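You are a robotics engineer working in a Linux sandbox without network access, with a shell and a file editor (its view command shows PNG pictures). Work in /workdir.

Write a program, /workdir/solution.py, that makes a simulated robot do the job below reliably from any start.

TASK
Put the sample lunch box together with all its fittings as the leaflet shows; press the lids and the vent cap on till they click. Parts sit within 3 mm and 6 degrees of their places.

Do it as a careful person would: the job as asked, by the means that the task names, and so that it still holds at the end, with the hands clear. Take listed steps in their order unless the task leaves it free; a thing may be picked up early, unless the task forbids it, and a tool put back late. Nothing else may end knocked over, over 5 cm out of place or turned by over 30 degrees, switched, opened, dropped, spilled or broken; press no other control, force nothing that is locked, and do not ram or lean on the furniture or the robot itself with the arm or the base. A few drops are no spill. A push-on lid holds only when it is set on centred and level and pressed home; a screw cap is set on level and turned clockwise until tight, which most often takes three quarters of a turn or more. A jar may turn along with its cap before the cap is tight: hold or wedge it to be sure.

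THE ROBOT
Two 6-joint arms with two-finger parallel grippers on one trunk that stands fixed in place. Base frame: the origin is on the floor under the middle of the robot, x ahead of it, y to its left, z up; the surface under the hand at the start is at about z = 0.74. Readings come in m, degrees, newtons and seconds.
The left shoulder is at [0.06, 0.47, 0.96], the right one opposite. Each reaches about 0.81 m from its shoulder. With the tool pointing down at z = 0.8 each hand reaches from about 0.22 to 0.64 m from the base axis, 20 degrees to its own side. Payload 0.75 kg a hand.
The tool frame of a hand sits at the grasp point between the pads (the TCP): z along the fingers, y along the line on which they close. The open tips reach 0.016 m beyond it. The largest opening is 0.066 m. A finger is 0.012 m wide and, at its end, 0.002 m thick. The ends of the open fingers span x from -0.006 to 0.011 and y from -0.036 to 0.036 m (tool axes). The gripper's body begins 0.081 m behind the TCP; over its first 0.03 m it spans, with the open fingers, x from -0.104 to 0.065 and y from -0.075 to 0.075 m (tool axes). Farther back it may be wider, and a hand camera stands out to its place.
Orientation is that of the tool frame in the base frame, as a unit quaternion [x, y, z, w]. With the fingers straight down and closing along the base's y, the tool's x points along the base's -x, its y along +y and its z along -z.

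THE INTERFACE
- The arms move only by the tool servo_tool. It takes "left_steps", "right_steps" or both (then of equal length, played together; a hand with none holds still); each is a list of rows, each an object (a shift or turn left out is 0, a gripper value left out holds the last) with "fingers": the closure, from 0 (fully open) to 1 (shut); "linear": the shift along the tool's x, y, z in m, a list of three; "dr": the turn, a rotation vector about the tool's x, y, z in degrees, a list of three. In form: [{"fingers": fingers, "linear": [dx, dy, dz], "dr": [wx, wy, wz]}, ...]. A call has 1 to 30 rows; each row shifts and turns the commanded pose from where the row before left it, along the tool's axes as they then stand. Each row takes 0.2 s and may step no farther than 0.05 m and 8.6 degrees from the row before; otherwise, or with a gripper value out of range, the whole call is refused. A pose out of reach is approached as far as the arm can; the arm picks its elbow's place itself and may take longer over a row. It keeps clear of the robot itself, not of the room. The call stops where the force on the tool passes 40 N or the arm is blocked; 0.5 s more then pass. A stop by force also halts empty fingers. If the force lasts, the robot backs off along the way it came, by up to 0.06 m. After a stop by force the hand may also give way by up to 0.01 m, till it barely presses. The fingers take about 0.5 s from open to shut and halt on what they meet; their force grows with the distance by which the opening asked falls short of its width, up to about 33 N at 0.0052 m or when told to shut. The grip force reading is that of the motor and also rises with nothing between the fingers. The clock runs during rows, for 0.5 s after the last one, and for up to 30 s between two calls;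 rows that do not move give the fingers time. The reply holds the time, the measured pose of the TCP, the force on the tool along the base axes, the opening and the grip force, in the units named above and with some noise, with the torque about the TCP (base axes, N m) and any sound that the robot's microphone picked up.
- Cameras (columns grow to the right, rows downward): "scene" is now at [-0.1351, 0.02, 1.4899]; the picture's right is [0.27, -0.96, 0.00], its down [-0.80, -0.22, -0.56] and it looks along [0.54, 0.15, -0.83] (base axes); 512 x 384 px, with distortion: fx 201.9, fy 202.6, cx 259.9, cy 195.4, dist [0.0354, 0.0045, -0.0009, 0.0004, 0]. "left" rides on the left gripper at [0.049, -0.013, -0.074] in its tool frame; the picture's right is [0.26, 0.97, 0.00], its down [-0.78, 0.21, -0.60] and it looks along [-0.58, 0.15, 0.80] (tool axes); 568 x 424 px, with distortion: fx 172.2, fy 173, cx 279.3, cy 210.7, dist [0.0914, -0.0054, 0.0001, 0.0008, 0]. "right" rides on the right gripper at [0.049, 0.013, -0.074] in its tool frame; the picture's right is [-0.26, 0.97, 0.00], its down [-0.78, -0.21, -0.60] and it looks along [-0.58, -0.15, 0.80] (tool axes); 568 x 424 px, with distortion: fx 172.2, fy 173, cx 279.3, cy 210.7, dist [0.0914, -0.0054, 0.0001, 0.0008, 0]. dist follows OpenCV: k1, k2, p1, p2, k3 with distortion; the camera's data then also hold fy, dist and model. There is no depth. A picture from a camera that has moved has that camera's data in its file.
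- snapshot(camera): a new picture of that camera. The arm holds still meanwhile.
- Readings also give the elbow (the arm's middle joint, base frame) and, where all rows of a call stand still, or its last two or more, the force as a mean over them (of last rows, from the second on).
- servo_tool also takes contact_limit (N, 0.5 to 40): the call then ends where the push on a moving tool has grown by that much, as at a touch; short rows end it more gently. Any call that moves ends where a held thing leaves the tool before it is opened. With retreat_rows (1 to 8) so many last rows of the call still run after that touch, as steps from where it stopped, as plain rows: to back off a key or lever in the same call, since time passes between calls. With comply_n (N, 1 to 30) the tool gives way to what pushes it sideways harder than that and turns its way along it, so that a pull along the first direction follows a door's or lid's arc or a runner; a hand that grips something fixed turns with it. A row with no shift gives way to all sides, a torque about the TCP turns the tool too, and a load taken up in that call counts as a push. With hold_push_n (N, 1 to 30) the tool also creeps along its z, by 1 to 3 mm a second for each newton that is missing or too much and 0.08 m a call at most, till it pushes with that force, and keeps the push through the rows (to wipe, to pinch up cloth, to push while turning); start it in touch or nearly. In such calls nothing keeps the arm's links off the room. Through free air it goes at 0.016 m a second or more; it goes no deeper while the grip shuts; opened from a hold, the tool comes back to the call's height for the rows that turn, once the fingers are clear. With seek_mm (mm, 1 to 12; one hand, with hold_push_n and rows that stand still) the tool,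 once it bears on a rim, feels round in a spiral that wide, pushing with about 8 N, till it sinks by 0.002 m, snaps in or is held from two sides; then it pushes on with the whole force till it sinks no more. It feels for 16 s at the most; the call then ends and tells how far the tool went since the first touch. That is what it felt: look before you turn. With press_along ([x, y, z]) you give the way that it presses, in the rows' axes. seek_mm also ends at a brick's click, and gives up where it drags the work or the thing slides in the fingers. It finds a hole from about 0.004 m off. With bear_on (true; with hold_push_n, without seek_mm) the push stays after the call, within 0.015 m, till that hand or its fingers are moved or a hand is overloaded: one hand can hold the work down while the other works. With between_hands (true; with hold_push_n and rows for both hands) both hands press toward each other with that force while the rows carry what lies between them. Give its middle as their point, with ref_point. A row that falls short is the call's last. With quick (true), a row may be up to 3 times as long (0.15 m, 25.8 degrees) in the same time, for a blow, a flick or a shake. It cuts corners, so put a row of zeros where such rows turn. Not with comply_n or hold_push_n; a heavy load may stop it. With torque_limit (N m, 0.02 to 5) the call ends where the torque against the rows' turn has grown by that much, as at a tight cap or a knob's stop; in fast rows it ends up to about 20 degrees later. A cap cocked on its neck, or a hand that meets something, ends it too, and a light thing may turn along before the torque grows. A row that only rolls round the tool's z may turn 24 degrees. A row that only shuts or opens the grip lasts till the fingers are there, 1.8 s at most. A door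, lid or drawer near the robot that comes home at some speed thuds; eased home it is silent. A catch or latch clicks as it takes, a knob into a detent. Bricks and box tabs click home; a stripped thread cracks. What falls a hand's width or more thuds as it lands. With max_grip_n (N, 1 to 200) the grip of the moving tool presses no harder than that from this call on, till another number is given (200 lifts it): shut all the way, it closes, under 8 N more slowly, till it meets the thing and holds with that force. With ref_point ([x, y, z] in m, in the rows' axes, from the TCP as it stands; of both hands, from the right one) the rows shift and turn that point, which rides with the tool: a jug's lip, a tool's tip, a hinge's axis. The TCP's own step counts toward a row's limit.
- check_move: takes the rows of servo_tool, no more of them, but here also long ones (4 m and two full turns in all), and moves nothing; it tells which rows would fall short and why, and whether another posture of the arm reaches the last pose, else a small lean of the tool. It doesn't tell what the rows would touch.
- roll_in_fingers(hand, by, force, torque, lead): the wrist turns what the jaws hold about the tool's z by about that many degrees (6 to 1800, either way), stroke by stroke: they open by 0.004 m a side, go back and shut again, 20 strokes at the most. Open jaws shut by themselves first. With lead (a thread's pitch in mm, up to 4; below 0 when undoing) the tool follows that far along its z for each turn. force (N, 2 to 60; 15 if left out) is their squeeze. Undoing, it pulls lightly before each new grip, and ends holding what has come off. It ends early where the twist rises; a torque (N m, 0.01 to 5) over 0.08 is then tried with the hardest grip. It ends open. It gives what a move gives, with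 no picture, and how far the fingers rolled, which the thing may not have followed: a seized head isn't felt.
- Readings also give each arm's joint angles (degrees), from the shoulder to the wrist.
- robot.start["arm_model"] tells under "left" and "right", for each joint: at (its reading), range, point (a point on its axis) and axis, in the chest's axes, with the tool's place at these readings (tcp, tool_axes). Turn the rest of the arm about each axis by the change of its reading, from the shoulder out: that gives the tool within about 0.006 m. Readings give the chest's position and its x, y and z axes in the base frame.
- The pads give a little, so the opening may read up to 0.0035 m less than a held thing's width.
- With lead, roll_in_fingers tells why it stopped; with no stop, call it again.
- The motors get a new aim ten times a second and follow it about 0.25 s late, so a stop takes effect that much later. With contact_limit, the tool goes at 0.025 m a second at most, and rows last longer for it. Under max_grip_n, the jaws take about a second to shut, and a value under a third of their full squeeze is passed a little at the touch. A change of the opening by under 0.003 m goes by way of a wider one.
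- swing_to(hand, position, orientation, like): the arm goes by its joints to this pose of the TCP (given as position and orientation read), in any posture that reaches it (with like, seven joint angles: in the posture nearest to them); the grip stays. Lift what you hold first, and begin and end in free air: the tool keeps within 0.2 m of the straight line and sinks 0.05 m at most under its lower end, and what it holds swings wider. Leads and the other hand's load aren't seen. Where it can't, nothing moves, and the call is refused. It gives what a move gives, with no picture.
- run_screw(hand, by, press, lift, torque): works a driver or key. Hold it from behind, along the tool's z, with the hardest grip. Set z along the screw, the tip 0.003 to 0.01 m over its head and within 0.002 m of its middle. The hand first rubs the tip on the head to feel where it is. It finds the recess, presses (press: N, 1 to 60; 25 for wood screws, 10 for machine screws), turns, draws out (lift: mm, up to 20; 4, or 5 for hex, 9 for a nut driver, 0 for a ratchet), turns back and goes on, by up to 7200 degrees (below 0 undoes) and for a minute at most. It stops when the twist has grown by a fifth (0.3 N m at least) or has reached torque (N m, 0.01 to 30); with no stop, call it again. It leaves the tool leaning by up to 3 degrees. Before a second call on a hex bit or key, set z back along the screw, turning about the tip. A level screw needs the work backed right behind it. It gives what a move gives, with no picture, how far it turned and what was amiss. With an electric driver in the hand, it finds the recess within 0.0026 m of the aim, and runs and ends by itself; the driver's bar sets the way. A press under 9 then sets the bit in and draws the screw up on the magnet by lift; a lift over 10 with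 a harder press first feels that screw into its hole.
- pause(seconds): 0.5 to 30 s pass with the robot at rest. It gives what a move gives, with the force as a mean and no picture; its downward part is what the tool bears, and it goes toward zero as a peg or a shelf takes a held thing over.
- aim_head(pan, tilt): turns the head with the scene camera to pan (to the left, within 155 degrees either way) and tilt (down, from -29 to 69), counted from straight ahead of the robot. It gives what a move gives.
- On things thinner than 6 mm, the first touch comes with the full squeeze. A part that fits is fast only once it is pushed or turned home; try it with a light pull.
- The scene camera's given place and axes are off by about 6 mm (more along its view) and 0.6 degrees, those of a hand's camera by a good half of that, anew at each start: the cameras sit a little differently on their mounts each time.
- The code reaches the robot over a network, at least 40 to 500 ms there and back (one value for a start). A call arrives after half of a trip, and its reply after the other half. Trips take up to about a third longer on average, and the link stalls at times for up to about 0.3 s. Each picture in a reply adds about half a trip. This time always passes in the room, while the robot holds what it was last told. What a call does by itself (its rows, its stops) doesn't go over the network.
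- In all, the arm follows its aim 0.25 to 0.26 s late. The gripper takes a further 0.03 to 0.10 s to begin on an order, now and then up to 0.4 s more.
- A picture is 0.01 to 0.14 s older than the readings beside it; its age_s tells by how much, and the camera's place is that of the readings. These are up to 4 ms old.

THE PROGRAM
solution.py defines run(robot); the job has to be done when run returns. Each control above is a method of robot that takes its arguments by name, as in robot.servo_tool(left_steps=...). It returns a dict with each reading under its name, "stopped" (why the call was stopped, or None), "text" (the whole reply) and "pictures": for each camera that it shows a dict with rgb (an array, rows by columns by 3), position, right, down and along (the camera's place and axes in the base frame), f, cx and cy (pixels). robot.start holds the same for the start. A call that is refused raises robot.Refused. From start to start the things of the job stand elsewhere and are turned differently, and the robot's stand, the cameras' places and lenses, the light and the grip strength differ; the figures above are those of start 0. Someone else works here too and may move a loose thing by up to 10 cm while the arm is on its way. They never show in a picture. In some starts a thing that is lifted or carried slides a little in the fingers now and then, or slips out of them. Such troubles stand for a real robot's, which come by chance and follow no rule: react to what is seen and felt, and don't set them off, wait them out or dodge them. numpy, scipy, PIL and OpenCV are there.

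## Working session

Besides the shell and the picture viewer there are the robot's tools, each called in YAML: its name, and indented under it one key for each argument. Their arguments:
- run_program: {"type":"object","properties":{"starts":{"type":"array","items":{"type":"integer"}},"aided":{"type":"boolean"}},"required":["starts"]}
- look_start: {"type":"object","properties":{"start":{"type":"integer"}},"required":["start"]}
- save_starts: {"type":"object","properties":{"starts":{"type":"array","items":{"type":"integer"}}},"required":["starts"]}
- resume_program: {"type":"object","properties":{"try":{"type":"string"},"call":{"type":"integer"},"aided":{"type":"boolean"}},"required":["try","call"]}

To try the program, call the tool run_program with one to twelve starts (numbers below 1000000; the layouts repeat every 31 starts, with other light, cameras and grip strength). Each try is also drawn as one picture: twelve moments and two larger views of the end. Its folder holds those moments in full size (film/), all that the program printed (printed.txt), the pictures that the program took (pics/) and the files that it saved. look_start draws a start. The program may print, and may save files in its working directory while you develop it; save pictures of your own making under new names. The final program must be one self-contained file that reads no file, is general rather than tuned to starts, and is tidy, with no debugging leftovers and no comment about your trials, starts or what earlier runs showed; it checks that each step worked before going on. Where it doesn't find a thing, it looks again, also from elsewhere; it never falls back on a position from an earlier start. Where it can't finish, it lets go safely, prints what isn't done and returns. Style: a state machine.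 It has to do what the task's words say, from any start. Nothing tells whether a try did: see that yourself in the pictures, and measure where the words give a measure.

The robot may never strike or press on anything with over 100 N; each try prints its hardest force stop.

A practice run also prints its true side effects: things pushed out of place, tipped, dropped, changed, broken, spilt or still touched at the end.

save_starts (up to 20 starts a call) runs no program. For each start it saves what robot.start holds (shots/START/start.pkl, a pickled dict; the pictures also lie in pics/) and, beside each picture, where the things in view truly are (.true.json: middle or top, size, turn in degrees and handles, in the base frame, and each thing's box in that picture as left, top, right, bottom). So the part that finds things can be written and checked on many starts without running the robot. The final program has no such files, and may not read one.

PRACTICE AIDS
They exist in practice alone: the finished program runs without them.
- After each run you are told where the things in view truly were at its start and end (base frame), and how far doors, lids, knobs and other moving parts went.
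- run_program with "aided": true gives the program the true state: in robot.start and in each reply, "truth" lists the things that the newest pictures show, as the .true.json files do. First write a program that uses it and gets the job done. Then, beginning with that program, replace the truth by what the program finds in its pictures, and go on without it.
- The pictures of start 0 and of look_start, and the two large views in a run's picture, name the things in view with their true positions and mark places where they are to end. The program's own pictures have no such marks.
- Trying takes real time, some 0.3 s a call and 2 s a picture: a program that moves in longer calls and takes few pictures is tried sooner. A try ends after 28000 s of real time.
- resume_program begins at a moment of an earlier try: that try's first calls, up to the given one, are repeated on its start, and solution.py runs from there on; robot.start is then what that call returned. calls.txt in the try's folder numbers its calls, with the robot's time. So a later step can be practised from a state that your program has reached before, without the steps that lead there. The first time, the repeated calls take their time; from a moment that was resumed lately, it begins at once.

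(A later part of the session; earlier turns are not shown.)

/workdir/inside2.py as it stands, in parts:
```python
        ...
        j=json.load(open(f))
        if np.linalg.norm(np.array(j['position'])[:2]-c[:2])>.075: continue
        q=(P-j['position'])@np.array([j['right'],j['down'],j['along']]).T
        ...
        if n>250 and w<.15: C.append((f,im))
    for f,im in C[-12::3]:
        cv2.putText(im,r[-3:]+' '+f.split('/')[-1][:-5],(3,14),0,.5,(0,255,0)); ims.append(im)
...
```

View /workdir/runs/056_start240/film.png

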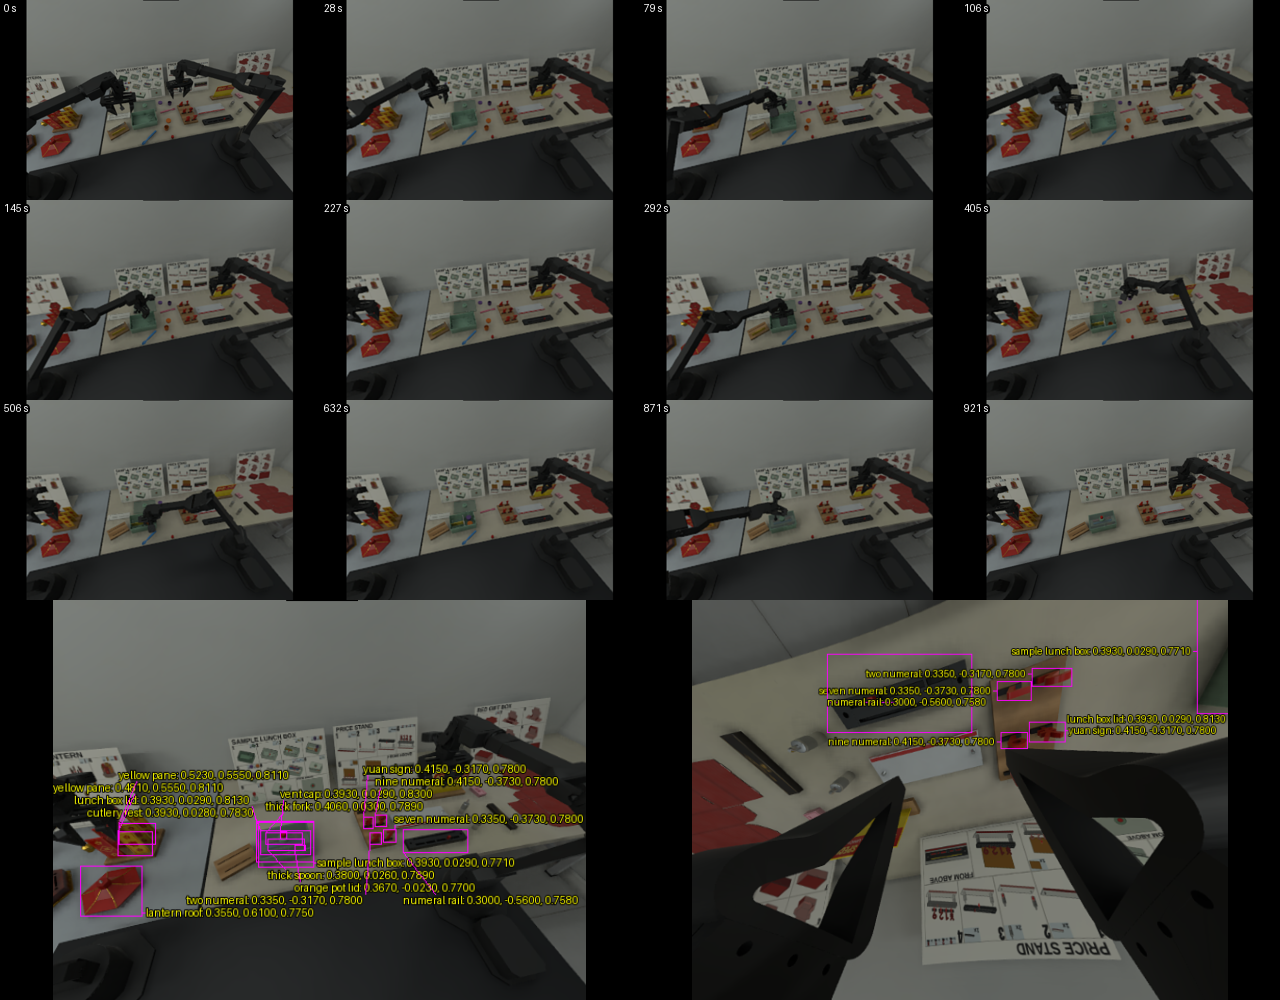

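View /workdir/v/a.png

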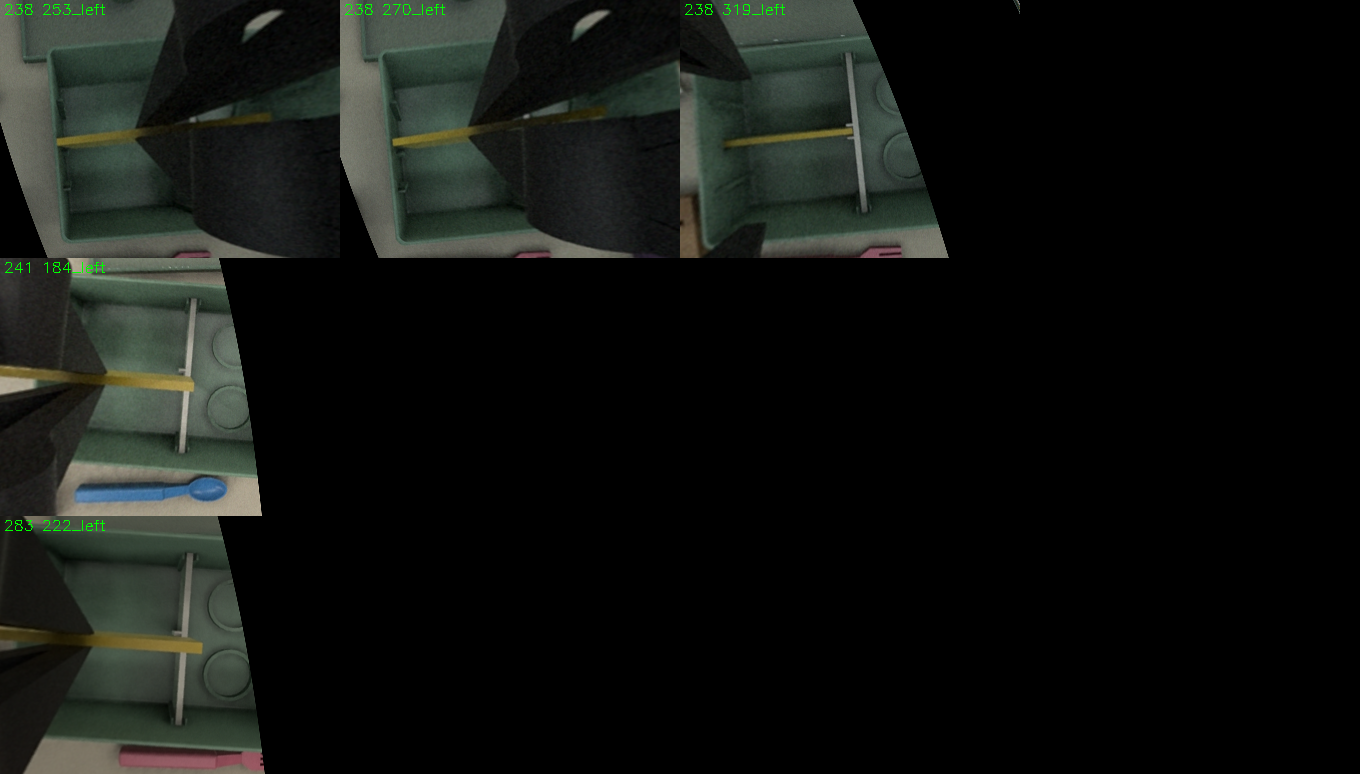

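```bash
cd /workdir && grep -n -i "click" solution.py; sed -n '/def press(/,/def release(/p' solution.py | head -120
```

```text
870:        self.sounds += re.findall(r"\b(snap|click|pop)\b", reply["text"])
2218:        """Presses ever harder till the part clicks."""
    def press(self):
        """Presses ever harder till the part clicks."""
        for force in (15, 22, 29, 35):
            if self.arm.sounds:
                break
            self.arm.push(force)
        return State.RELEASE if self.arm.sounds else State.LOWER

    def release(self):
```

```bash
cd /workdir && sed -e 's/>\.075: continue/>.125: continue/' -e 's/C\[-12::3\]/C[-12:]/' inside2.py > inside3.py && python3 inside3.py 056_start241:506,84
```

```text
(no output)
```

View /workdir/v/a.png

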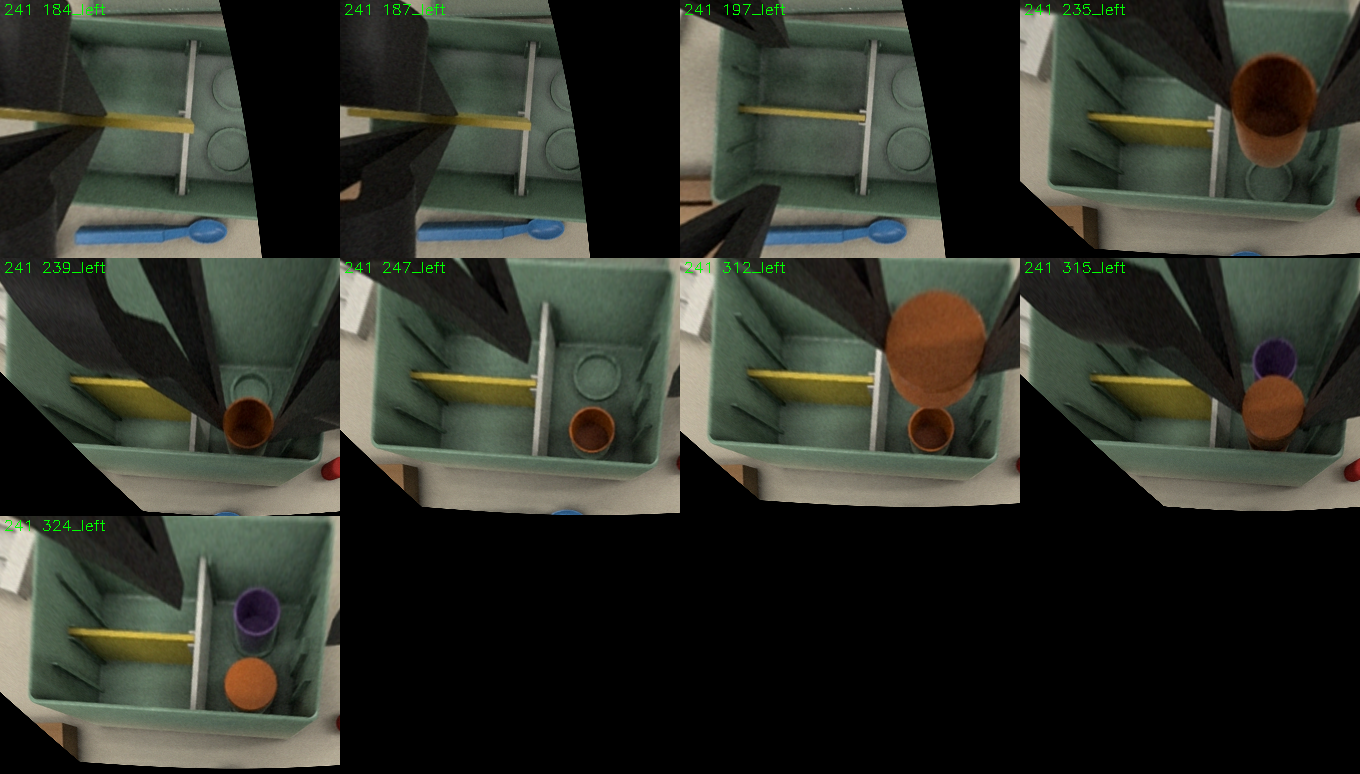

